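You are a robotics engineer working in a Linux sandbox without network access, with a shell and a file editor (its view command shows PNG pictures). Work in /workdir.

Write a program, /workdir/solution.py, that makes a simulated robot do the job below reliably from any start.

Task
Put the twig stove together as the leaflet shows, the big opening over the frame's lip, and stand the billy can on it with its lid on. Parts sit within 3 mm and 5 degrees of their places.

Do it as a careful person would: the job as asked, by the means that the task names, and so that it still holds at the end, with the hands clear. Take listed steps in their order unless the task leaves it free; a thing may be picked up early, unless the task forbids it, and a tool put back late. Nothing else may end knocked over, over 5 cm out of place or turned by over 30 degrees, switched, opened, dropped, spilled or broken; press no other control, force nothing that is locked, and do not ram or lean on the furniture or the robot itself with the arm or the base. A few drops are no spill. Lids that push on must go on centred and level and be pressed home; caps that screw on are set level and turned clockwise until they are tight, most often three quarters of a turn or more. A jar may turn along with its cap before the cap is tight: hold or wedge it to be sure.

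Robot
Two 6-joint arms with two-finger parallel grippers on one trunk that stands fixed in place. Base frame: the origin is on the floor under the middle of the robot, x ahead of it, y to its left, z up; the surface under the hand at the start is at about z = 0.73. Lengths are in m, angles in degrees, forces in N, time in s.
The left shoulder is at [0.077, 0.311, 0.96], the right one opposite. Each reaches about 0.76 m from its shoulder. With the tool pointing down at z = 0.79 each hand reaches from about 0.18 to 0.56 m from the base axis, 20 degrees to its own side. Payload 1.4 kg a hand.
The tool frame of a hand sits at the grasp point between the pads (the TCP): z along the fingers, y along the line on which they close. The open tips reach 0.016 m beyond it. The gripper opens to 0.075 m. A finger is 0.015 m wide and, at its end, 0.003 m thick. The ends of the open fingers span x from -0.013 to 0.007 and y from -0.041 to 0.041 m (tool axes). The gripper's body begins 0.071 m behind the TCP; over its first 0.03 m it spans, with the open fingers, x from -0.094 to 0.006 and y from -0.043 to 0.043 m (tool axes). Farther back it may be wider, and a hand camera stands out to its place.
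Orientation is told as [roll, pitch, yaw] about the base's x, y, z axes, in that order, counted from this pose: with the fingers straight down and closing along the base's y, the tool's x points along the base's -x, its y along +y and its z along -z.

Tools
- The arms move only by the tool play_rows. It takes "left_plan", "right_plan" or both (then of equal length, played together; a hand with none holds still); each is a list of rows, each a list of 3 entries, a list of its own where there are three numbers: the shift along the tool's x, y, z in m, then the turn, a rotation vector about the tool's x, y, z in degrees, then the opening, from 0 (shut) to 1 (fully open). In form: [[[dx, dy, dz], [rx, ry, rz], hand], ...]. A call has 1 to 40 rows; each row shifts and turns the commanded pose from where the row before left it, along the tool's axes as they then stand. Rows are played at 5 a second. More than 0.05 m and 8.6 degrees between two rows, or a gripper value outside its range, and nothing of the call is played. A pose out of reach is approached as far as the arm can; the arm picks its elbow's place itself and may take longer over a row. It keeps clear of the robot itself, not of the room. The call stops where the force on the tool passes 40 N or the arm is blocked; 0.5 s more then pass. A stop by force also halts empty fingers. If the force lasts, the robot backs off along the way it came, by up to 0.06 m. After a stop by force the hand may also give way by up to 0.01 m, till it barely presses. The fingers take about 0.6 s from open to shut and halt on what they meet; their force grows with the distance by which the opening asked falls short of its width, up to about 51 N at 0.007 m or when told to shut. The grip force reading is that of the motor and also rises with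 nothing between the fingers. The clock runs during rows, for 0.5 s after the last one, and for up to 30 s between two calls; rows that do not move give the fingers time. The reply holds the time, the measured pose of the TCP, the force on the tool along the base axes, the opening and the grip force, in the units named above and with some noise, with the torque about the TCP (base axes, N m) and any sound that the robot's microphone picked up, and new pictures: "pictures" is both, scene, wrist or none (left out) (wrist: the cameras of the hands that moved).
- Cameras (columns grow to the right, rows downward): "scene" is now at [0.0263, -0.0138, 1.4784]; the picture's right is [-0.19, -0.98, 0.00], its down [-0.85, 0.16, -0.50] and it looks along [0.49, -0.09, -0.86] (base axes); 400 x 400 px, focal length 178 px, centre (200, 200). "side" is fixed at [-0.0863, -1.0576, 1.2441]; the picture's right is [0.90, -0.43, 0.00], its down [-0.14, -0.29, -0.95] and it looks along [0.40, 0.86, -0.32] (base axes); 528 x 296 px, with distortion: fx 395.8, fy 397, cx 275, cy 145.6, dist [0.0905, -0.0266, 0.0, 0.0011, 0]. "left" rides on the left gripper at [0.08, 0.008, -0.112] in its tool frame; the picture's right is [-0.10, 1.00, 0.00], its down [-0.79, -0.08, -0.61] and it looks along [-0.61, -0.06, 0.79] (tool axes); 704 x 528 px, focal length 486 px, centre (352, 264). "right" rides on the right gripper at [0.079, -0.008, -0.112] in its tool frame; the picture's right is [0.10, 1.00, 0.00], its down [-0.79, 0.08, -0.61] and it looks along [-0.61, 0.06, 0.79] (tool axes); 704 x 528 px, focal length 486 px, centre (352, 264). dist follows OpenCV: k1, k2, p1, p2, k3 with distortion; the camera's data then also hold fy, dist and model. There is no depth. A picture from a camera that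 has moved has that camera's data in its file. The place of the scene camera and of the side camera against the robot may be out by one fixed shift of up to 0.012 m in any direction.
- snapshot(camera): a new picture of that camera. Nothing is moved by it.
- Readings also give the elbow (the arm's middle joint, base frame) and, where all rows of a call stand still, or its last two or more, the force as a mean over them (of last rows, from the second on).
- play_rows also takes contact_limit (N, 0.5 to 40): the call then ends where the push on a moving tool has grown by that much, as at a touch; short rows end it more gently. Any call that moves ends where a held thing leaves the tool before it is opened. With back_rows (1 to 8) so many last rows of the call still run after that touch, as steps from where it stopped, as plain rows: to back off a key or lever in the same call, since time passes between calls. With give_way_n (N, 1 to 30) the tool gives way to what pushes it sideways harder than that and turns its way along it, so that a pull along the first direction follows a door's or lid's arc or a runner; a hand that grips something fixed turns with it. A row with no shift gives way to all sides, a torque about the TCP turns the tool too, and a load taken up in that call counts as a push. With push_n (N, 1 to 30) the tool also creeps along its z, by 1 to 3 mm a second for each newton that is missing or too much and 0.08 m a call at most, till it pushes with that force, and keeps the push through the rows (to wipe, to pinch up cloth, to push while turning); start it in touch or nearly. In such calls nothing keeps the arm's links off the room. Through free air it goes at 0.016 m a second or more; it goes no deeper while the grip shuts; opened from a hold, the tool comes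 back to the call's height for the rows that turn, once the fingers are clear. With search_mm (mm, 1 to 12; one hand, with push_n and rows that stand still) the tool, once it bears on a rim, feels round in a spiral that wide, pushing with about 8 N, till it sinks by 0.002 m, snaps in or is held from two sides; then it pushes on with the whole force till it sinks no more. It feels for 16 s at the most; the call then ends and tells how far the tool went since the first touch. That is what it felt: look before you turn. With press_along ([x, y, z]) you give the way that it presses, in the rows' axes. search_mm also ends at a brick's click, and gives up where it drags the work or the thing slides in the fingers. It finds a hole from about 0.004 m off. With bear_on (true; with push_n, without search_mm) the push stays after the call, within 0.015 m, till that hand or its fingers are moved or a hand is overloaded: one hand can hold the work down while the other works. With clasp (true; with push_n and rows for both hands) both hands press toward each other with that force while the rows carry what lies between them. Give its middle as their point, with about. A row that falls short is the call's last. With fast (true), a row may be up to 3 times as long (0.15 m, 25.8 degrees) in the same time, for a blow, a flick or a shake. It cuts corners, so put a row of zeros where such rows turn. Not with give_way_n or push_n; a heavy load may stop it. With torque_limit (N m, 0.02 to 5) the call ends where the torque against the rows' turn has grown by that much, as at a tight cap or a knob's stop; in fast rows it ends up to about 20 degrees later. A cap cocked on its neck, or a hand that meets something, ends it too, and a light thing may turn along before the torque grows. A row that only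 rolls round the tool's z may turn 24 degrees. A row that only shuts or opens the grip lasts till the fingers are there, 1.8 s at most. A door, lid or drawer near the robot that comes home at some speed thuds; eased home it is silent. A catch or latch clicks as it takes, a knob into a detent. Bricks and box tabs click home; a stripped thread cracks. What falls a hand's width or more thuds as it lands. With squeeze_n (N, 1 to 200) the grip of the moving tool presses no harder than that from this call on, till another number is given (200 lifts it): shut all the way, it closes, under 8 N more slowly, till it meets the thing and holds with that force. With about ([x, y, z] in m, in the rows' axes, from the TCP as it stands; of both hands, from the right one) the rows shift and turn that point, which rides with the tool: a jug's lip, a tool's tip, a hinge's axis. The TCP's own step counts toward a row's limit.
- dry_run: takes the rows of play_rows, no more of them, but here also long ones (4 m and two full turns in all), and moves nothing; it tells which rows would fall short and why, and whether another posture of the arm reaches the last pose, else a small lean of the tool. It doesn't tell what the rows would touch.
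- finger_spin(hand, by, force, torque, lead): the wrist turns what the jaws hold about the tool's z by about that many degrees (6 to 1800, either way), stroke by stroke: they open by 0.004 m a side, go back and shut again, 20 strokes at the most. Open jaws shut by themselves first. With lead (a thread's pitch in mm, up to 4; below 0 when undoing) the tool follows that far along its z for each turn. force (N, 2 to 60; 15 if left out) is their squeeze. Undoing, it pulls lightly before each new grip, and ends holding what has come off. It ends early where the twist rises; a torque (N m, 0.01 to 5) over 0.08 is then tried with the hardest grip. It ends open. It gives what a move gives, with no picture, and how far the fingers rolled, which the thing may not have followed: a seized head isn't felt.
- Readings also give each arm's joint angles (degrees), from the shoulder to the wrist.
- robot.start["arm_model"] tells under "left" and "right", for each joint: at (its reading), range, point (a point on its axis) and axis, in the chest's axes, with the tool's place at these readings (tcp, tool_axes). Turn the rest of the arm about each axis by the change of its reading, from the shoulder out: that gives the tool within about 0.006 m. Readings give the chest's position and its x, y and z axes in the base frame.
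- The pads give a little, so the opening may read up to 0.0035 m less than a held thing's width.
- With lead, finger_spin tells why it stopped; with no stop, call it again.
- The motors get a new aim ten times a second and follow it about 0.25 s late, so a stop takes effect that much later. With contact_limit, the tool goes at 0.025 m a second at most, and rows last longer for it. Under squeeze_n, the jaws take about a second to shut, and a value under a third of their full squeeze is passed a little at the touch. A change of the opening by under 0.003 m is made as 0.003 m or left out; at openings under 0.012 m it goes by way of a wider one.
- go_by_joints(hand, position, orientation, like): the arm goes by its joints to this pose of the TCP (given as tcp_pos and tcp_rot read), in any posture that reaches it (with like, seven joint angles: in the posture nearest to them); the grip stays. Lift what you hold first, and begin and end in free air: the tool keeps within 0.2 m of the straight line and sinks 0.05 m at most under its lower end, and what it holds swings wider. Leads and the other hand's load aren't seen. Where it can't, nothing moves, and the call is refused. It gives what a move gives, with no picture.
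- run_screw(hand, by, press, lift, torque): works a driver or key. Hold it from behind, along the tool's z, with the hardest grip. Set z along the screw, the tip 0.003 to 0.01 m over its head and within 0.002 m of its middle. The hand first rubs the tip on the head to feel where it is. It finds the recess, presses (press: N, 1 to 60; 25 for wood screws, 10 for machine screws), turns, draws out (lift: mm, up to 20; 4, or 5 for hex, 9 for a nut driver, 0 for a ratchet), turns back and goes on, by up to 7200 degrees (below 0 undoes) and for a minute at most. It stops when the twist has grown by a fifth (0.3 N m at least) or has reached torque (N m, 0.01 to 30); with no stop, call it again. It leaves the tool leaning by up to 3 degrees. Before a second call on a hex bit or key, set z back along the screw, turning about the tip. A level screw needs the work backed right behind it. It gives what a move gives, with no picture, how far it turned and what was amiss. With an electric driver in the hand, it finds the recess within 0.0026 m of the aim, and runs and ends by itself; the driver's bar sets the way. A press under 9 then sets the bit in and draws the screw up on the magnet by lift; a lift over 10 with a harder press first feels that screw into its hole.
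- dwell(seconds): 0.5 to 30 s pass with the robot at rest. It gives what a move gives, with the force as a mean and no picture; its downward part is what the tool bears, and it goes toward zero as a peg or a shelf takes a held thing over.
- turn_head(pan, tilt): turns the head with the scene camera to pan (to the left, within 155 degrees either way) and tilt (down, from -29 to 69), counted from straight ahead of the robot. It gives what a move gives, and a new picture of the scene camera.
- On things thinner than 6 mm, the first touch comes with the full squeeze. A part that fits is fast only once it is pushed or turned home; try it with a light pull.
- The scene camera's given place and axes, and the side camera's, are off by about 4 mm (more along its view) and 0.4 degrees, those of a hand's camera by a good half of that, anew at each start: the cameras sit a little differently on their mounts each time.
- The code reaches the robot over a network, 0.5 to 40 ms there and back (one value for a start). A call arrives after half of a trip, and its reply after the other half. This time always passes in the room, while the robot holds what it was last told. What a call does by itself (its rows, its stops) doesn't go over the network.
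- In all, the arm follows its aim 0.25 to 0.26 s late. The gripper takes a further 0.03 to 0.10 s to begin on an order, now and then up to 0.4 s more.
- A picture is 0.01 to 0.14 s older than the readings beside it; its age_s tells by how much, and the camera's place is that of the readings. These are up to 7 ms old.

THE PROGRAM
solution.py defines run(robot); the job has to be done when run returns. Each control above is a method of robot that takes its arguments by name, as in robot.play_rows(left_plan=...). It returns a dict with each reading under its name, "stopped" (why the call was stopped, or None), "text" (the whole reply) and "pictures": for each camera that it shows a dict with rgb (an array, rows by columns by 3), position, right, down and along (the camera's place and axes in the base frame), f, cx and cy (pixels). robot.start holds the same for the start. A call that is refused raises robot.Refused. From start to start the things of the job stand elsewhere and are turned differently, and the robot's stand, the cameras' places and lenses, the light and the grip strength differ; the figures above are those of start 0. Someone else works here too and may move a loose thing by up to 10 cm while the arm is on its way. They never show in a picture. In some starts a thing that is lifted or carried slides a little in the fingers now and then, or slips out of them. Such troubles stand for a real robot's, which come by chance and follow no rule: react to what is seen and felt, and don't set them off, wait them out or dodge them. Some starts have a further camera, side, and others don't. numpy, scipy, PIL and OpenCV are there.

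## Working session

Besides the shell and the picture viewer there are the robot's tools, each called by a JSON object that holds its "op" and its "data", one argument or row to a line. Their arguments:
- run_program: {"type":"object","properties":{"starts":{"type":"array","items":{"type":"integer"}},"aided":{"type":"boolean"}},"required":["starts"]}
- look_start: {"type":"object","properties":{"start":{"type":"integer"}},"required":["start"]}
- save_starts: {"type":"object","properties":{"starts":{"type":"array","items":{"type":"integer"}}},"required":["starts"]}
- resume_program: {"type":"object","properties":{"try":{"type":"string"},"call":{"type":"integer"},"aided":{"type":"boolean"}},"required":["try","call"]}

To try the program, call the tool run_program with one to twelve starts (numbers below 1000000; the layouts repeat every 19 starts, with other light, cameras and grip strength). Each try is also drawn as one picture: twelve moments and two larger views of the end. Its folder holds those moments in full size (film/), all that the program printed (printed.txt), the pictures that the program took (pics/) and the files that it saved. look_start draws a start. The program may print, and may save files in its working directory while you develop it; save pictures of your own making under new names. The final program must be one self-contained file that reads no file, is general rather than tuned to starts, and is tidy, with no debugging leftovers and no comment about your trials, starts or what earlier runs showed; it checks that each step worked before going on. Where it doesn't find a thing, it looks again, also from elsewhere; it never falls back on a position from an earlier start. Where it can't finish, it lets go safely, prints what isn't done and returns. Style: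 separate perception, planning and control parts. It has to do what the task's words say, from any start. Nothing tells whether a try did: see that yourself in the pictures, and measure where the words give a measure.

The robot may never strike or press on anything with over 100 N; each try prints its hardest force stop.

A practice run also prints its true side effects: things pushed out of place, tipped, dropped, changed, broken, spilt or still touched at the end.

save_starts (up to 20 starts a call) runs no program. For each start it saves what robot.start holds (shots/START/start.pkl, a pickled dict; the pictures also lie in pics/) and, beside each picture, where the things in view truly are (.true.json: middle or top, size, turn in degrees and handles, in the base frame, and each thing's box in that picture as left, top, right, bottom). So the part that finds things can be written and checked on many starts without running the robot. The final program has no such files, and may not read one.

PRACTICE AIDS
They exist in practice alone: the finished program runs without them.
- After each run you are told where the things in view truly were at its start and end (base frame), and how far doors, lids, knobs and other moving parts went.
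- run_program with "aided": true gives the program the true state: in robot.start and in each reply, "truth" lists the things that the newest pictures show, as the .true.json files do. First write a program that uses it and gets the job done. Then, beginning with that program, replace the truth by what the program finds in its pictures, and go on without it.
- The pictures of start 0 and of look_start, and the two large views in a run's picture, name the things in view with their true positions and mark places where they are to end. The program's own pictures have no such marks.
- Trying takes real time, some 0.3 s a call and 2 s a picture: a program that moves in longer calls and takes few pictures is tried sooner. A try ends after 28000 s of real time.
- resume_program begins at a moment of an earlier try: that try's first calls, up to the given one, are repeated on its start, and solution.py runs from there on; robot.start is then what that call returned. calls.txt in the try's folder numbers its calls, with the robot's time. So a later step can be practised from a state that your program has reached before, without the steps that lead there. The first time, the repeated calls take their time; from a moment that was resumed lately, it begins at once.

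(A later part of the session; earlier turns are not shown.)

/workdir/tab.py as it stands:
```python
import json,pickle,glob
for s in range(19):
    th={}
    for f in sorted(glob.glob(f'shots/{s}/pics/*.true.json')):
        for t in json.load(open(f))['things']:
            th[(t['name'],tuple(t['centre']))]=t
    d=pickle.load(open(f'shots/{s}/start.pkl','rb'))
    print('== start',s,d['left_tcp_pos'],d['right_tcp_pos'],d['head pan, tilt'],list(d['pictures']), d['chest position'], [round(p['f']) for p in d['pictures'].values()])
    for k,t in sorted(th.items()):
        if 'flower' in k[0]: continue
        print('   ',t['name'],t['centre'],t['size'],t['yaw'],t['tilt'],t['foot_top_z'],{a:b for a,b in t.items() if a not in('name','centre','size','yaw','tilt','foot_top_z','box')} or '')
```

View /workdir/v/a.png

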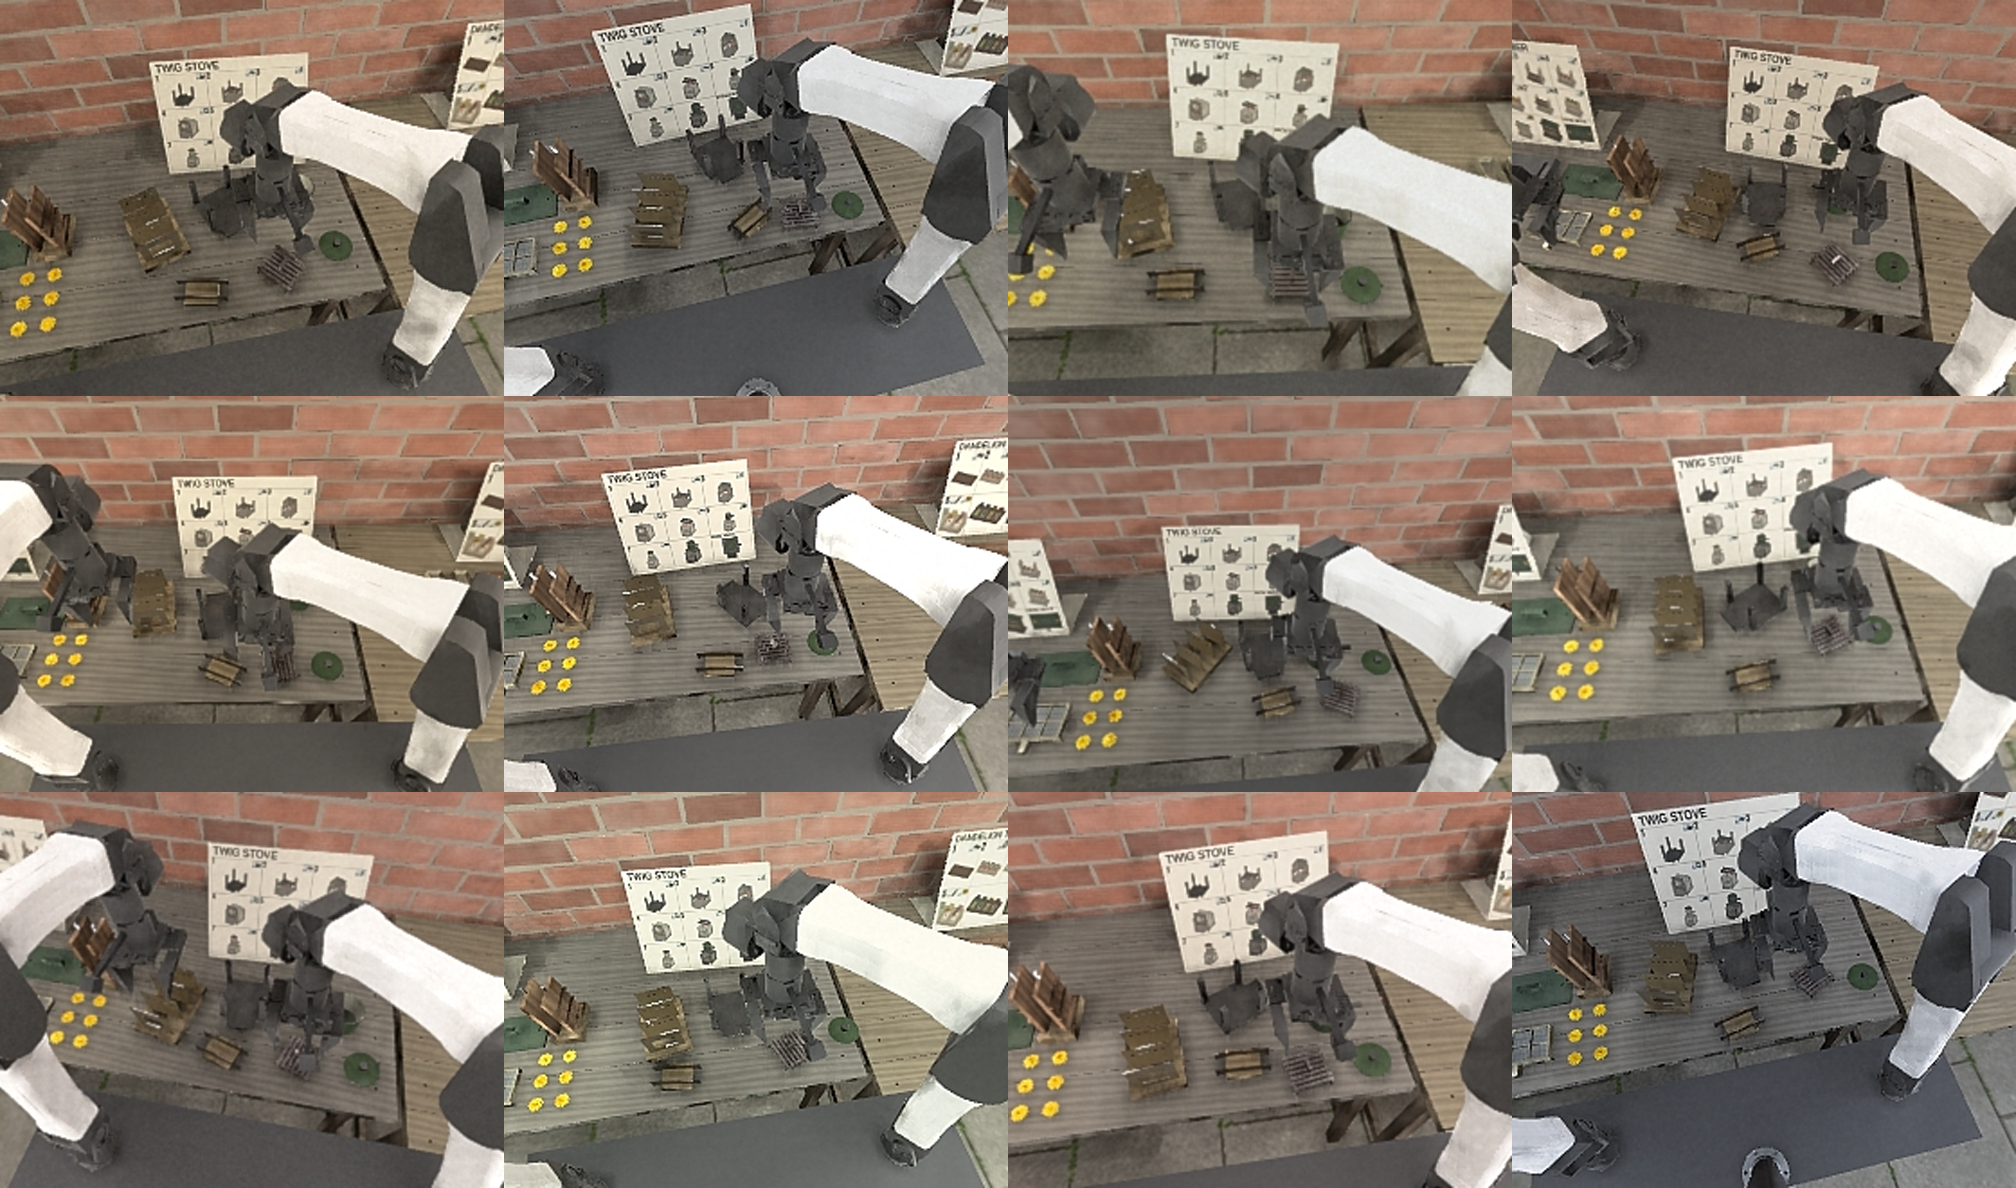

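```bash
cd /workdir; python3 tab.py | tail -n +151 | cut -c1-130 | grep -v "drier\|cell tray"; python3 -c "
import cv2,numpy as np
ims=[cv2.imread(f'shots/{s}/pics/000_right.png') for s in (2,4,5,8)]
cv2.imwrite('v/a.png',np.vstack([np.hstack(ims[i*2:i*2+2]) for i in range(2)]))
"
```

```text
    stove frame [0.496, -0.041, 0.78] [0.124, 0.16, 0.1] -81.0 0 [0.73, 0.83] 
    vent plate [0.449, 0.164, 0.786] [0.099, 0.002, 0.1] -105.0 2 [0.736, 0.836] 
    vent plate [0.497, 0.151, 0.786] [0.099, 0.002, 0.1] -105.0 2 [0.736, 0.836] 
    vent plate [0.545, 0.138, 0.786] [0.099, 0.002, 0.1] -105.0 2 [0.736, 0.836] 
== start 12 [0.2585, 0.4649, 1.0251] [0.3015, -0.1406, 1.0012] [-8.7, 57.7] ['scene', 'right', 'left', 'side'] [-0.0003, -0.0002, 
    billy can [0.523, -0.274, 0.764] [0.129, 0.088, 0.068] -79.0 0 [0.73, 0.798] 
    billy lid [0.37, -0.295, 0.745] [0.09, 0.09, 0.03] 128.0 0 [0.73, 0.76] 
    feed plate [0.44, 0.14, 0.786] [0.099, 0.002, 0.1] -64.0 2 [0.736, 0.836] 
    fire grate [0.354, -0.134, 0.749] [0.098, 0.098, 0.038] 152.0 0 [0.73, 0.768] 
    pot bar [0.298, 0.09, 0.747] [0.128, 0.002, 0.03] -103.0 0 [0.732, 0.762] 
    pot bar [0.338, 0.081, 0.747] [0.128, 0.002, 0.03] -103.0 0 [0.732, 0.762] 
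    stove frame [0.544, -0.051, 0.78] [0.124, 0.16, 0.1] -72.0 0 [0.73, 0.83] 
    vent plate [0.485, 0.162, 0.786] [0.099, 0.002, 0.1] -64.0 2 [0.736, 0.836] 
    vent plate [0.531, 0.184, 0.786] [0.099, 0.002, 0.1] -64.0 2 [0.736, 0.836] 
    vent plate [0.576, 0.205, 0.786] [0.099, 0.002, 0.1] -64.0 2 [0.736, 0.836] 
== start 13 [0.271, 0.4513, 0.9931] [0.3673, -0.223, 0.969] [-10.5, 54.4] ['scene', 'right', 'left', 'side'] [0.0, -0.0001, 0.96] 
    bar rest [0.374, -0.056, 0.738] [0.08, 0.07, 0.016] -84.0 0 [0.73, 0.746] 
    billy can [0.571, -0.268, 0.764] [0.129, 0.088, 0.068] -1.0 0 [0.73, 0.798] 
    billy lid [0.408, -0.371, 0.745] [0.09, 0.09, 0.03] -146.0 0 [0.73, 0.76] 
    feed plate [0.399, 0.199, 0.786] [0.099, 0.002, 0.1] -125.0 2 [0.736, 0.836] 
    fire grate [0.395, -0.232, 0.749] [0.098, 0.098, 0.038] 79.0 0 [0.73, 0.768] 
    pot bar [0.353, -0.058, 0.747] [0.128, 0.002, 0.03] -84.0 0 [0.732, 0.762] 
    pot bar [0.395, -0.053, 0.747] [0.128, 0.002, 0.03] -84.0 0 [0.732, 0.762] 
    stove frame [0.519, -0.082, 0.78] [0.124, 0.16, 0.1] -97.0 0 [0.73, 0.83] 
    vent plate [0.44, 0.171, 0.786] [0.099, 0.002, 0.1] -125.0 2 [0.736, 0.836] 
    vent plate [0.481, 0.142, 0.786] [0.099, 0.002, 0.1] -125.0 2 [0.736, 0.836] 
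    vent plate [0.522, 0.114, 0.786] [0.099, 0.002, 0.1] -125.0 2 [0.736, 0.836] 
== start 14 [0.2523, 0.4755, 1.0214] [0.3173, -0.1007, 0.9707] [-3.3, 58.2] ['scene', 'right', 'left', 'side'] [-0.0001, 0.0001, 0
    bar rest [0.336, 0.029, 0.738] [0.08, 0.07, 0.016] -86.0 0 [0.73, 0.746] 
    billy can [0.519, -0.188, 0.764] [0.129, 0.088, 0.068] -154.0 0 [0.73, 0.798] 
    billy lid [0.343, -0.303, 0.745] [0.09, 0.09, 0.03] -123.0 0 [0.73, 0.76] 
    feed plate [0.465, 0.185, 0.786] [0.099, 0.002, 0.1] -67.0 2 [0.736, 0.836] 
    fire grate [0.325, -0.148, 0.749] [0.098, 0.098, 0.038] 137.0 0 [0.73, 0.768] 
    pot bar [0.315, 0.027, 0.747] [0.128, 0.002, 0.03] -86.0 0 [0.732, 0.762] 
    pot bar [0.357, 0.03, 0.747] [0.128, 0.002, 0.03] -86.0 0 [0.732, 0.762] 
    stove frame [0.499, -0.038, 0.78] [0.124, 0.16, 0.1] -87.0 0 [0.73, 0.83] 
    vent plate [0.512, 0.204, 0.786] [0.099, 0.002, 0.1] -67.0 2 [0.736, 0.836] 
    vent plate [0.558, 0.223, 0.786] [0.099, 0.002, 0.1] -67.0 2 [0.736, 0.836] 
    vent plate [0.604, 0.243, 0.786] [0.099, 0.002, 0.1] -67.0 2 [0.736, 0.836] 
== start 15 [0.2567, 0.473, 0.9962] [0.3122, -0.128, 0.9728] [-12.9, 55.3] ['scene', 'right', 'left', 'side'] [-0.0, -0.0001, 0.95
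    bar rest [0.476, 0.005, 0.738] [0.08, 0.07, 0.016] -98.0 0 [0.73, 0.746] 
    billy can [0.662, -0.198, 0.764] [0.129, 0.088, 0.068] -89.0 0 [0.73, 0.798] 
    billy lid [0.397, -0.282, 0.745] [0.09, 0.09, 0.03] 20.0 0 [0.73, 0.76] 
    feed plate [0.409, 0.166, 0.786] [0.099, 0.002, 0.1] -73.0 2 [0.736, 0.836] 
    fire grate [0.543, -0.188, 0.749] [0.098, 0.098, 0.038] -83.0 0 [0.73, 0.768] 
    pot bar [0.456, 0.008, 0.747] [0.128, 0.002, 0.03] -98.0 0 [0.732, 0.762] 
    pot bar [0.497, 0.003, 0.747] [0.128, 0.002, 0.03] -98.0 0 [0.732, 0.762] 
    stove frame [0.64, -0.028, 0.78] [0.124, 0.16, 0.1] -71.0 0 [0.73, 0.83] 
    vent plate [0.456, 0.181, 0.786] [0.099, 0.002, 0.1] -73.0 2 [0.736, 0.836] 
    vent plate [0.504, 0.195, 0.786] [0.099, 0.002, 0.1] -73.0 2 [0.736, 0.836] 
    vent plate [0.552, 0.21, 0.786] [0.099, 0.002, 0.1] -73.0 2 [0.736, 0.836] 
== start 16 [0.2229, 0.5015, 1.016] [0.2939, -0.4148, 0.9686] [1.3, 50.5] ['scene', 'right', 'left', 'side'] [0.0, 0.0001, 0.96] [
    billy can [0.671, -0.091, 0.764] [0.129, 0.088, 0.068] -136.0 0 [0.73, 0.798] 
    billy lid [0.509, -0.219, 0.745] [0.09, 0.09, 0.03] 87.0 0 [0.73, 0.76] 
    feed plate [0.446, 0.271, 0.786] [0.099, 0.002, 0.1] -83.0 2 [0.736, 0.836] 
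    fire grate [0.478, -0.074, 0.749] [0.098, 0.098, 0.038] -50.0 0 [0.73, 0.768] 
    pot bar [0.414, 0.115, 0.747] [0.128, 0.002, 0.03] -102.0 0 [0.732, 0.762] 
    pot bar [0.455, 0.106, 0.747] [0.128, 0.002, 0.03] -102.0 0 [0.732, 0.762] 
    stove frame [0.648, 0.09, 0.78] [0.124, 0.16, 0.1] -84.0 0 [0.73, 0.83] 
    vent plate [0.495, 0.277, 0.786] [0.099, 0.002, 0.1] -83.0 2 [0.736, 0.836] 
    vent plate [0.545, 0.283, 0.786] [0.099, 0.002, 0.1] -83.0 2 [0.736, 0.836] 
    vent plate [0.595, 0.289, 0.786] [0.099, 0.002, 0.1] -83.0 2 [0.736, 0.836] 
== start 17 [0.2657, 0.4629, 0.9961] [0.3027, -0.1386, 0.9703] [-12.6, 60.6] ['scene', 'right', 'left', 'side'] [-0.0001, -0.0, 0.
    bar rest [0.327, -0.025, 0.738] [0.08, 0.07, 0.016] -61.0 0 [0.73, 0.746] 
    billy can [0.511, -0.207, 0.764] [0.129, 0.088, 0.068] 79.0 0 [0.73, 0.798] 
    billy lid [0.327, -0.355, 0.745] [0.09, 0.09, 0.03] -79.0 0 [0.73, 0.76] 
    feed plate [0.374, 0.141, 0.786] [0.099, 0.002, 0.1] -79.0 2 [0.736, 0.836] 
    fire grate [0.347, -0.188, 0.749] [0.098, 0.098, 0.038] 27.0 0 [0.73, 0.768] 
    pot bar [0.309, -0.035, 0.747] [0.128, 0.002, 0.03] -61.0 0 [0.732, 0.762] 
    pot bar [0.346, -0.015, 0.747] [0.128, 0.002, 0.03] -61.0 0 [0.732, 0.762] 
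    stove frame [0.514, -0.027, 0.78] [0.124, 0.16, 0.1] 178.0 0 [0.73, 0.83] 
    vent plate [0.423, 0.151, 0.786] [0.099, 0.002, 0.1] -79.0 2 [0.736, 0.836] 
    vent plate [0.472, 0.161, 0.786] [0.099, 0.002, 0.1] -79.0 2 [0.736, 0.836] 
    vent plate [0.521, 0.171, 0.786] [0.099, 0.002, 0.1] -79.0 2 [0.736, 0.836] 
== start 18 [0.2392, 0.4875, 0.968] [0.2624, -0.0715, 1.0137] [-1.1, 57.6] ['scene', 'right', 'left', 'side'] [-0.0, -0.0001, 0.96
    bar rest [0.38, 0.077, 0.738] [0.08, 0.07, 0.016] -86.0 0 [0.73, 0.746] 
    billy can [0.538, -0.236, 0.764] [0.129, 0.088, 0.068] 87.0 0 [0.73, 0.798] 
    billy lid [0.395, -0.232, 0.745] [0.09, 0.09, 0.03] -56.0 0 [0.73, 0.76] 
    feed plate [0.455, 0.227, 0.786] [0.099, 0.002, 0.1] -67.0 2 [0.736, 0.836] 
    fire grate [0.393, -0.081, 0.749] [0.098, 0.098, 0.038] -100.0 0 [0.73, 0.768] 
    pot bar [0.359, 0.076, 0.747] [0.128, 0.002, 0.03] -86.0 0 [0.732, 0.762] 
    pot bar [0.401, 0.078, 0.747] [0.128, 0.002, 0.03] -86.0 0 [0.732, 0.762] 
    stove frame [0.579, 0.037, 0.78] [0.124, 0.16, 0.1] 63.0 0 [0.73, 0.83] 
    vent plate [0.501, 0.247, 0.786] [0.099, 0.002, 0.1] -67.0 2 [0.736, 0.836] 
    vent plate [0.547, 0.267, 0.786] [0.099, 0.002, 0.1] -67.0 2 [0.736, 0.836] 
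    vent plate [0.593, 0.287, 0.786] [0.099, 0.002, 0.1] -67.0 2 [0.736, 0.836] 
```

View /workdir/v/a.png

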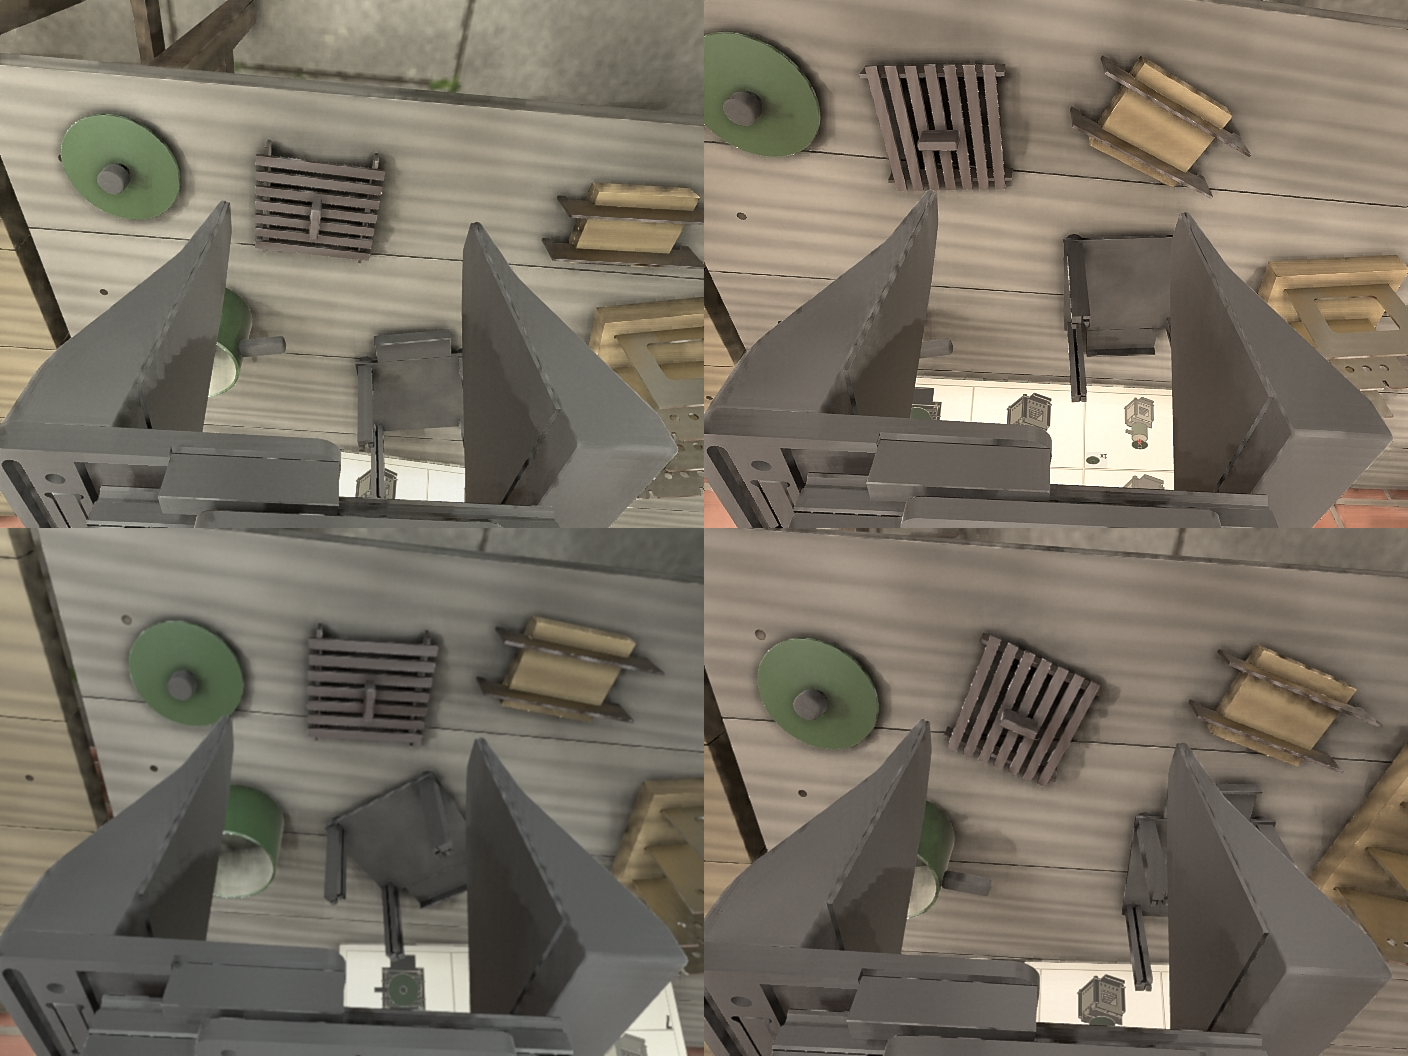

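```bash
cd /workdir; mkdir -p dev; cat > dev/base0.py <<'E'
import numpy as np, pickle, os, time
from scipy.spatial.transform import Rotation as Rot
R0=np.diag([-1.,1.,-1.])
def rpy2R(r): return Rot.from_euler('xyz',r,degrees=True).as_matrix()@R0
def R2rpy(R): return Rot.from_matrix(R@R0).as_euler('xyz',degrees=True)
LOG=[]
def keep(tag,r):
    LOG.append((tag,r)); return r
def dump():
    pickle.dump(LOG,open('log.pkl','wb'))
class Arm:
    def __init__(s,robot,h):
        s.robot=robot;s.h=h;s.last=robot.start
        s.p=np.array(robot.start[h+'_tcp_pos']);s.R=rpy2R(robot.start[h+'_tcp_rot']);s.g=1.0
    def read(s):
        return np.array(s.last[s.h+'_tcp_pos']),rpy2R(s.last[s.h+'_tcp_rot'])
    def rows(s,p,R,g=None,step=0.03,astep=7,hold=0):
        if g is not None: s.g=g
        p=np.array(p,float)
        rv=Rot.from_matrix(s.R.T@R).as_rotvec()
        n=int(max(1,np.ceil(np.linalg.norm(p-s.p)/step),np.ceil(np.degrees(np.linalg.norm(rv))/astep)))
        rows=[];Rc=s.R
        for i in range(n):
            rows.append([list(map(float,Rc.T@(p-s.p)/n)),list(map(float,np.degrees(rv)/n)),s.g])
            Rc=Rc@Rot.from_rotvec(rv/n).as_matrix()
        rows+=[[[0,0,0],[0,0,0],s.g]]*hold
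        s.p=p;s.R=R
        return rows
    def go(s,p,rpy,g=None,pic='none',tag='',step=0.03,astep=7,hold=0,**kw):
        R=rpy2R(rpy) if np.ndim(rpy)==1 else rpy
        rows=s.rows(p,R,g,step,astep,hold)
        while rows:
            part,rows=rows[:40],rows[40:]
            s.last=keep(tag,s.robot.play_rows(**{s.h+'_plan':part},pictures=pic if not rows else 'none',**kw))
        pm,Rm=s.read()
        s.last['cmd']=(s.h,s.p.copy(),s.R.copy())
        print(tag,s.h,'t',s.last['t'],'cmd',np.round(s.p,4),np.round(R2rpy(s.R),1),'err mm',np.round((pm-s.p)*1e3,1),'deg',np.round(np.degrees(Rot.from_matrix(Rm@s.R.T).as_rotvec()),1),'F',s.last[s.h+'_contact_force'],s.last[s.h+'_joint angles'],s.last['stopped'] or '')
        return s.last
E
cat > dev/e1.py <<'E'
def run(robot):
    print(os.getcwd(),os.listdir('.'), [m for m in dir(robot) if m[0]!='_'])
    a=Arm(robot,'right')
    try:
        r=a.go([0.40,-0.10,1.05],[0,-30,0],pic='wrist')
        print(r['text'])
        print({k:v for k,v in r.items() if k not in('text','pictures')})
        a.go([0.48,-0.05,1.05],[0,-35,0],pic='wrist')
        a.go([0.55,-0.05,1.08],[0,-45,0],pic='wrist')
        a.go([0.58,0.03,1.05],[0,-45,0],pic='wrist')
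        a.go([0.58,-0.13,1.05],[0,-45,0],pic='wrist')
        a.go([0.58,-0.13,0.98],[0,-45,0],pic='wrist')
        a.go([0.58,0.03,0.98],[0,-45,0],pic='wrist')
        print(robot.dry_run(right_plan=[[[0,0,0.5],[0,0,0],1]])['text'])
    finally: dump()
E
cat dev/base0.py dev/e1.py > solution.py
```

```text
(no output)
```

{"op": "run_program", "data": {
  "starts": [0],
  "aided": true
}}

```text
start 0: the program ran to its end; ended at 10 s after 8 calls; force stops 0; side effects: none; picture: runs/003_start0/film.png
truly, at the start (base frame, m): stove frame middle [0.543, -0.038, 0.78], turned -68.0 degrees; fire grate middle [0.346, -0.157, 0.749], turned -138.0 degrees; feed plate middle [0.433, 0.131, 0.786], turned -72.0 degrees; vent plate middle [0.48, 0.147, 0.786], turned -72.0 degrees; vent plate middle [0.528, 0.162, 0.786], turned -72.0 degrees; vent plate middle [0.575, 0.178, 0.786], turned -72.0 degrees; pot bar middle [0.3, 0.054, 0.747], turned -101.0 degrees; pot bar middle [0.341, 0.046, 0.747], turned -101.0 degrees; billy can middle [0.528, -0.247, 0.764], turned -173.0 degrees; billy lid middle [0.383, -0.311, 0.745], turned -171.0 degrees; flower head middle [0.307, 0.475, 0.738], turned -86.0 degrees; flower head middle [0.307, 0.41, 0.738], turned -95.0 degrees; flower head middle [0.37, 0.475, 0.738], turned 93.0 degrees; flower head middle [0.37, 0.41, 0.738], turned -86.0 degrees; flower head middle [0.433, 0.475, 0.738], turned -95.0 degrees; bar rest middle [0.32, 0.05, 0.738], turned -101.0 degrees
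truly, at the end (base frame, m): stove frame middle [0.543, -0.038, 0.78], turned -68.0 degrees; fire grate middle [0.346, -0.157, 0.749], turned -138.0 degrees; feed plate middle [0.433, 0.131, 0.786], turned -72.0 degrees; vent plate middle [0.48, 0.147, 0.786], turned -72.0 degrees; vent plate middle [0.528, 0.162, 0.786], turned -72.0 degrees; vent plate middle [0.575, 0.178, 0.786], turned -72.0 degrees; pot bar middle [0.3, 0.054, 0.747], turned -101.0 degrees; pot bar middle [0.341, 0.046, 0.747], turned -101.0 degrees; billy can middle [0.528, -0.247, 0.764], turned -173.0 degrees; billy lid middle [0.383, -0.311, 0.745], turned -171.0 degrees; flower head middle [0.307, 0.475, 0.738], turned -86.0 degrees; flower head middle [0.307, 0.41, 0.738], turned -95.0 degrees; flower head middle [0.37, 0.475, 0.738], turned 93.0 degrees; flower head middle [0.37, 0.41, 0.738], turned -86.0 degrees; flower head middle [0.433, 0.475, 0.738], turned -95.0 degrees; flower head middle [0.433, 0.41, 0.738], turned 93.0 degrees
03], 'yaw': -101.0, 'tilt': 0, 'foot_top_z': [0.732, 0.762]}, {'name': 'billy can', 'centre': [0.528, -0.247, 0.764], 'size': [0.129, 0.088, 0.068], 'yaw': -173.0, 'tilt': 0, 'foot_top_z': [0.73, 0.798]}, {'name': 'billy lid', 'centre': [0.383, -0.311, 0.745], 'size': [0.09, 0.09, 0.03], 'yaw': -171.0, 'tilt': 0, 'foot_top_z': [0.73, 0.76]}, {'name': 'flower head', 'centre': [0.307, 0.475, 0.738], 'size': [0.033, 0.033, 0.015], 'yaw': -86.0, 'tilt': 0, 'foot_top_z': [0.73, 0.745]}, {'name': 'flower head', 'centre': [0.307, 0.41, 0.738], 'size': [0.033, 0.033, 0.015], 'yaw': -95.0, 'tilt': 0, 'foot_top_z': [0.73, 0.745]}, {'name': 'flower head', 'centre': [0.37, 0.475, 0.738], 'size': [0.033, 0.033, 0.015], 'yaw': 93.0, 'tilt': 0, 'foot_top_z': [0.73, 0.745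]}, {'name': 'flower head', 'centre': [0.37, 0.41, 0.738], 'size': [0.033, 0.033, 0.015], 'yaw': -86.0, 'tilt': 0, 'foot_top_z': [0.73, 0.745]}, {'name': 'flower head', 'centre': [0.433, 0.475, 0.738], 'size': [0.033, 0.033, 0.015], 'yaw': -95.0, 'tilt': 0, 'foot_top_z': [0.73, 0.745]}, {'name': 'flower head', 'centre': [0.433, 0.41, 0.738], 'size': [0.033, 0.033, 0.015], 'yaw': 93.0, 'tilt': 0, 'foot_top_z': [0.73, 0.745]}], 'cmd': ('right', array([ 0.4 , -0.1 ,  1.05]), array([[-0.8660254,  0.       ,  0.5      ],
       [ 0.       ,  1.       ,  0.       ],
       [-0.5      ,  0.       , -0.8660254]]))}
 right t 3.0 cmd [ 0.48 -0.05  1.05] [  0. -35.   0.] err mm [0.7 0.7 2.6] deg [ 0.5 -0.1 -0.3] F [-0.7, -1.3, -1.0] [34.7, 34.9, 0.0, 45.1, 69.9, 108.9, 30.0] 
 right t 4.1 cmd [ 0.55 -0.05  1.08] [  0. -45.   0.] err mm [-15.4   4.3  -1.9] deg [0.9 1.6 0.2] F [-1.4, -0.7, -0.2] [32.7, 48.8, 0.0, 17.6, 74.6, 111.0, 25.3] 
 right t 4.9 cmd [0.58 0.03 1.05] [  0. -45.   0.] err mm [-43.6 -73.9  24.8] deg [0.8 1.6 0.2] F [0.2, -0.2, 0.0] [32.8, 50.1, 0.0, 15.9, 75.1, 111.2, 25.3] 
 right t 6.6 cmd [ 0.58 -0.13  1.05] [  0. -45.   0.] err mm [-42.6 -74.8  16.5] deg [-0.1  2.7 -0.3] F [0.1, 0.7, 0.6] [13.6, 21.8, 0.0, 65.9, 50.8, 99.4, 10.3] 
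 right t 7.8 cmd [ 0.58 -0.13  0.98] [  0. -45.   0.] err mm [-43.3 -75.   15.5] deg [-0.1  2.7 -0.2] F [1.4, 0.9, 1.3] [13.5, 19.4, 0.0, 85.6, 33.6, 99.3, 10.2] 
 right t 9.5 cmd [0.58 0.03 0.98] [  0. -45.   0.] err mm [-45.5 -75.5  23. ] deg [0.4 1.8 0.3] F [0.2, -0.6, -0.5] [32.8, 35.0, 0.0, 60.6, 45.8, 111.2, 25.0] 
right hand would fall short: row 1 (row 1: the arm is stretched; short by 0.326 m and 0.0 degrees; no clear posture reaches the last pose from here)
```

```bash
cd /workdir; ls -R runs/003_start0 | head -60; head -c 2500 runs/003_start0/printed.txt; cat runs/003_start0/calls.txt | cut -c1-200; python3 -c "
import cv2,numpy as np,glob
fs=sorted(glob.glob('runs/003_start0/pics/*right.png'))
ims=[cv2.imread(f)[::-1,::-1] for f in fs[-6:]]
cv2.imwrite('v/a.png',np.vstack([np.hstack(ims[i*3:i*3+3]) for i in range(2)]))
"
```

```text
runs/003_start0:
calls.txt
film
film.png
log.pkl
pics
printed.txt
solution.py

runs/003_start0/film:
00_0s.png
01_0s.png
02_0s.png
03_7s.png
04_7s.png
05_7s.png
06_7s.png
07_7s.png
08_7s.png
09_10s.png
10_10s.png
11_10s.png

runs/003_start0/pics:
000_left.json
000_left.png
000_right.json
000_right.png
000_scene.json
000_scene.png
000_side.json
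000_side.png
001_right.json
001_right.png
002_right.json
002_right.png
003_right.json
003_right.png
004_right.json
004_right.png
005_right.json
005_right.png
007_right.json
007_right.png
008_right.json
008_right.png
/workdir/runs/003_start0 ['.link', 'solution.py', 'printed.txt', 'pics'] ['Refused', 'start']
 right t 1.7 cmd [ 0.4  -0.1   1.05] [  0. -30.   0.] err mm [-1.1  0.7 -4.3] deg [-0.1  1.1 -0.4] F [-1.2, 0.2, -1.1] [34.1, 14.2, 0.0, 74.9, 66.6, 106.0, 31.1] 
t: 1.7
left_tcp_pos: [0.2609, 0.4651, 0.9682]
left_tcp_rot: [0.5, 0.2, 0.1]
left_contact_force: [-0.3, 0.2, 0.5]
left_moment: [0.0, 0.03, 0.0]
left_grip_width: 0.0751
left_grip_force: 0.0
left_joint angles: [-33.8, 5.0, 0.0, 102.1, 72.8, 90.5, -33.7]
left_elbow: [0.096, 0.3239, 1.2229]
right_tcp_pos: [0.3989, -0.0993, 1.0457]
right_tcp_rot: [-0.1, -28.9, -0.4]
right_contact_force: [-1.2, 0.2, -1.1]
right_moment: [0.03, 0.02, 0.01]
right_grip_width: 0.0751
right_grip_force: 0.1
right_joint angles: [34.1, 14.2, 0.0, 74.9, 66.6, 106.0, 31.1]
right_elbow: [0.1299, -0.2522, 1.2161]
right joints allow a turn about the tool's z of: [90.0, -150.0]
chest position: [0.0, 0.0002, 0.96]
chest axes: [[1.0, 0.0, 0.0], [0.0, 1.0, 0.0], [0.0, 0.0, 1.0]]
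head pan, tilt: [-10.8, 59.7]
{'stopped': None, 't': 1.7, 'left_tcp_pos': [0.2609, 0.4651, 0.9682], 'left_tcp_rot': [0.5, 0.2, 0.1], 'left_contact_force': [-0.3, 0.2, 0.5], 'left_moment': [0.0, 0.03, 0.0], 'left_grip_width': 0.0751, 'left_grip_force': 0.0, 'left_joint angles': [-33.8, 5.0, 0.0, 102.1, 72.8, 90.5, -33.7], 'left_elbow': [0.096, 0.3239, 1.2229], 'right_tcp_pos': [0.3989, -0.0993, 1.0457], 'right_tcp_rot': [-0.1, -28.9, -0.4], 'right_contact_force': [-1.2, 0.2, -1.1], 'right_moment': [0.03, 0.02, 0.01], 'right_grip_width': 0.0751, 'right_grip_force': 0.1, 'right_joint angles': [34.1, 14.2, 0.0, 74.9, 66.6, 106.0, 31.1], 'right_elbow': [0.1299, -0.2522, 1.2161], "right joints allow a turn about the tool's z of": [90.0, -150.0], 'chest position': [0.0, 0.0002, 0.96], 'chest axes': [[1.0, 0.0, 0.0], [0.0, 1.0, 0.0], [0.0, 0.0, 1.0]], 'head pan, tilt': [-10.8, 59.7], 'truth': [{'name': 'stove frame', 'centre': [0.543, -0.038, 0.78], 'size': [0.124, 0.16, 0.1], 'yaw': -68.0, 'tilt': 0, 'foot_top_z': [0.73, 0.83]}, {'name': 'fire grate', 'centre': [0.346, -0.157, 0.749], 'size': [0.098, 0.098, 0.038], 'yaw': -138.0, 'tilt': 0, 'foot_top_z': [0.73, 0.768]}, {'name': 'feed plate', 'centre': [0.433, 0.131, 0.786], 'size': [0.099, 0.002, 0.1], 'yaw': -72.0, 'tilt': 2, 'foot_top_z': [0.736, 0.836]}, {'name': 'vent plate', 'centre': [0.48, 0.147, 0.786], 'size': [0.099, 0.002, 0.1], 'yaw': -72.0, 'tilt': 2, 'foot_top_z': [0.736, 0.836]}, {'name': 'vent plate', 'centre':1 1.7 s play_rows
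2 3.0 s play_rows
3 4.1 s play_rows
4 4.9 s play_rows
5 6.6 s play_rows
6 7.8 s play_rows
7 9.5 s play_rows
8 9.5 s dry_run
```

View /workdir/v/a.png

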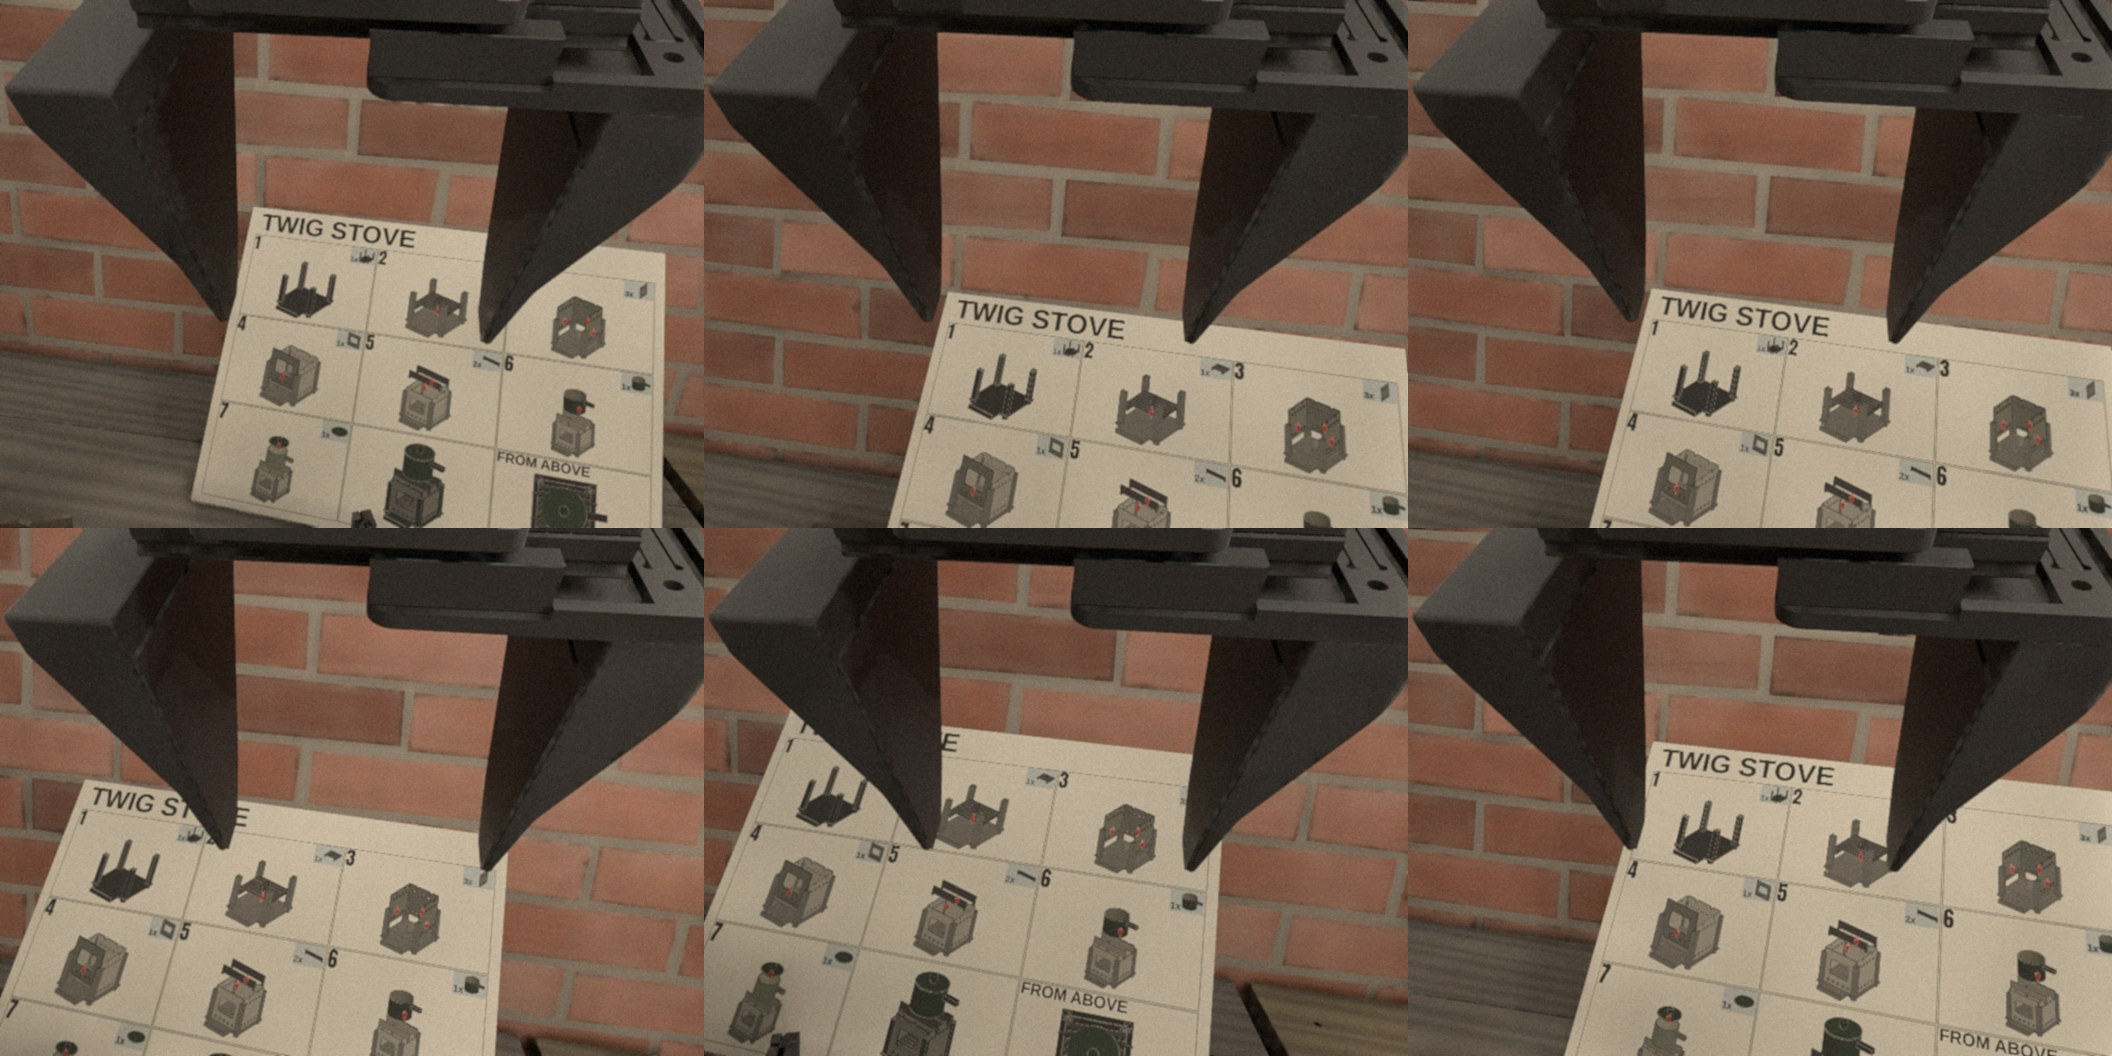

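View /workdir/runs/003_start0/film.png

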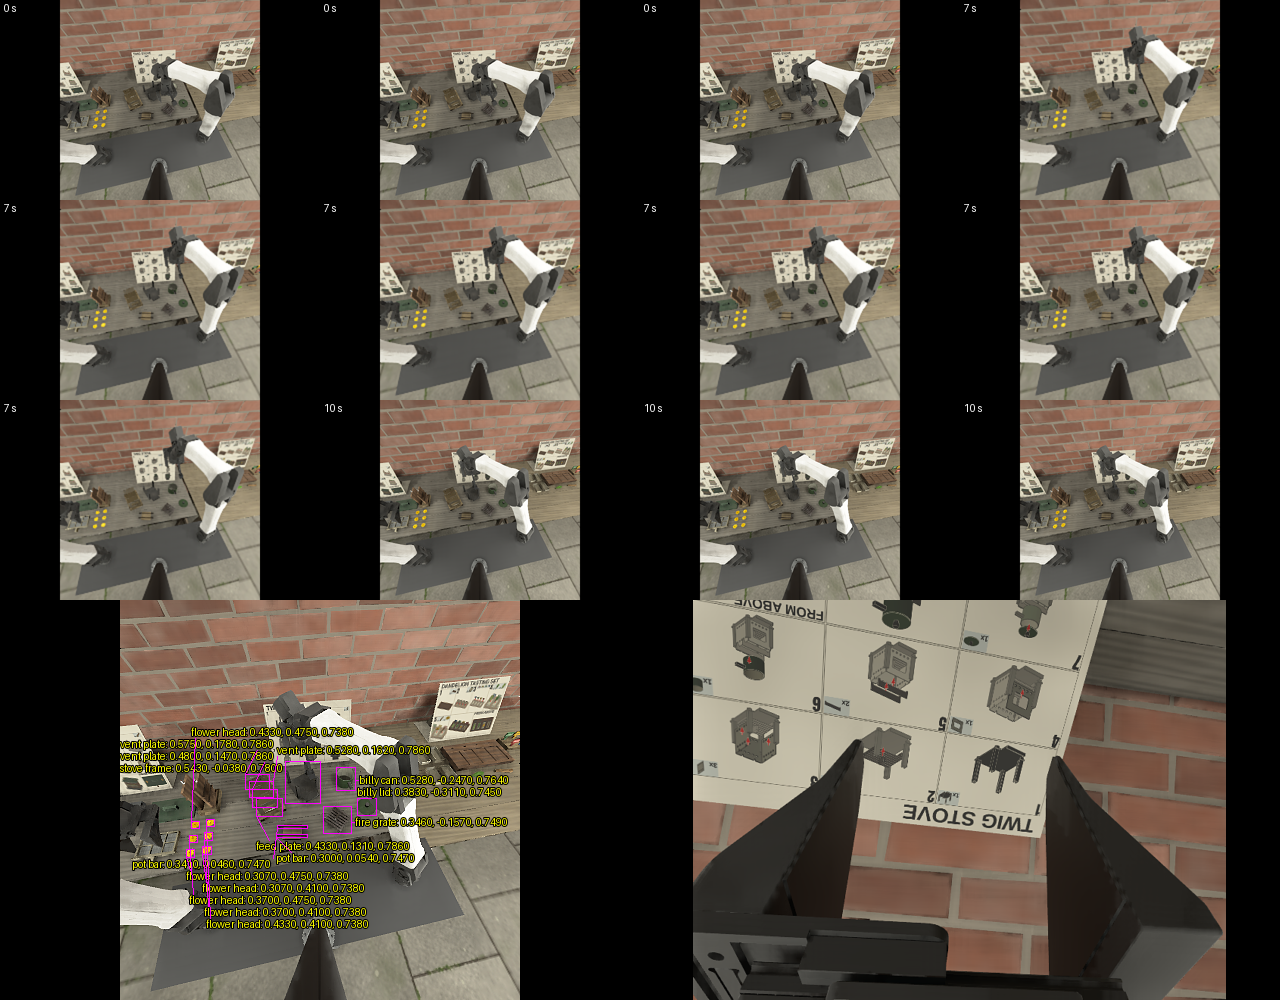

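```bash
cd /workdir; cat > dev/kin0.py <<'E'
import numpy as np, pickle
from scipy.spatial.transform import Rotation as Rot
np.set_printoptions(suppress=True,precision=5,linewidth=160)
def zero_model(m):
    at=np.radians(m['at']);P=np.array(m['point']);A=np.array(m['axis']);tcp=np.array(m['tcp']);T=np.array(m['tool_axes']).T
    ref=np.radians([0,0,0,90,90,90,0])
    P=P.copy();A=A.copy()
    for i in range(7):
        if not np.any(A[i]):continue
        R=Rot.from_rotvec(A[i]/np.linalg.norm(A[i])*(ref[i]-at[i])).as_matrix()
        for j in range(i+1,7):
            P[j]=P[i]+R@(P[j]-P[i]);A[j]=R@A[j]
        tcp=P[i]+R@(tcp-P[i]);T=R@T
    return P,A,tcp,T
for h in('left','right'):
    Z=[zero_model(pickle.load(open(f'shots/{s}/start.pkl','rb'))['arm_model'][h]) for s in range(19)]
    for k in range(4):
        a=np.array([z[k] for z in Z]);print(h,k,'\n',a.mean(0),'sd',a.std(0).max())
E
python3 dev/kin0.py
```

```text
left 0 
 [[ 0.06     0.3     -0.0409 ]
 [ 0.08     0.29999 -0.     ]
 [ 0.08     0.29999 -0.     ]
 [ 0.08002  0.29998  0.26401]
 [ 0.32501  0.29999  0.324  ]
 [ 0.36451  0.3      0.24998]
 [ 0.32501  0.3      0.21469]] sd 3.6133212373388496e-05
left 1 
 [[ 0.       0.      -1.     ]
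 [-0.       1.       0.     ]
 [ 0.       0.       0.     ]
 [-0.       1.      -0.     ]
 [-0.       1.       0.     ]
 [ 1.      -0.      -0.00002]
 [ 0.00001 -0.00001  0.99999]] sd 8.288901658740873e-05
left 2 
 [0.28101 0.29999 0.0837 ] sd 3.7990923967082715e-05
left 3 
 [[-1.00001 -0.      -0.00001]
 [ 0.00001  1.       0.00001]
 [ 0.00001  0.00002 -0.99999]] sd 8.346866993534484e-05
right 0 
 [[ 0.06    -0.3     -0.0409 ]
 [ 0.08    -0.29997 -0.     ]
 [ 0.08    -0.29997 -0.     ]
 [ 0.07999 -0.29998  0.26399]
 [ 0.32501 -0.29998  0.32399]
 [ 0.3645  -0.3      0.24998]
 [ 0.32499 -0.3      0.21468]] sd 3.864026704787515e-05
right 1 
 [[ 0.       0.       1.     ]
 [-0.00001  1.00001  0.     ]
 [ 0.       0.       0.     ]
 [-0.00001  1.00001 -0.     ]
 [-0.00001  1.00001  0.     ]
 [-1.      -0.00001  0.00006]
 [-0.00005  0.00003 -1.00001]] sd 0.00011052250436622002
right 2 
 [ 0.28099 -0.29997  0.08369] sd 3.801128640074613e-05
right 3 
 [[-1.00001 -0.      -0.00005]
 [-0.       1.00002  0.00003]
 [ 0.00004  0.00003 -1.00001]] sd 0.00011052250436621292
```

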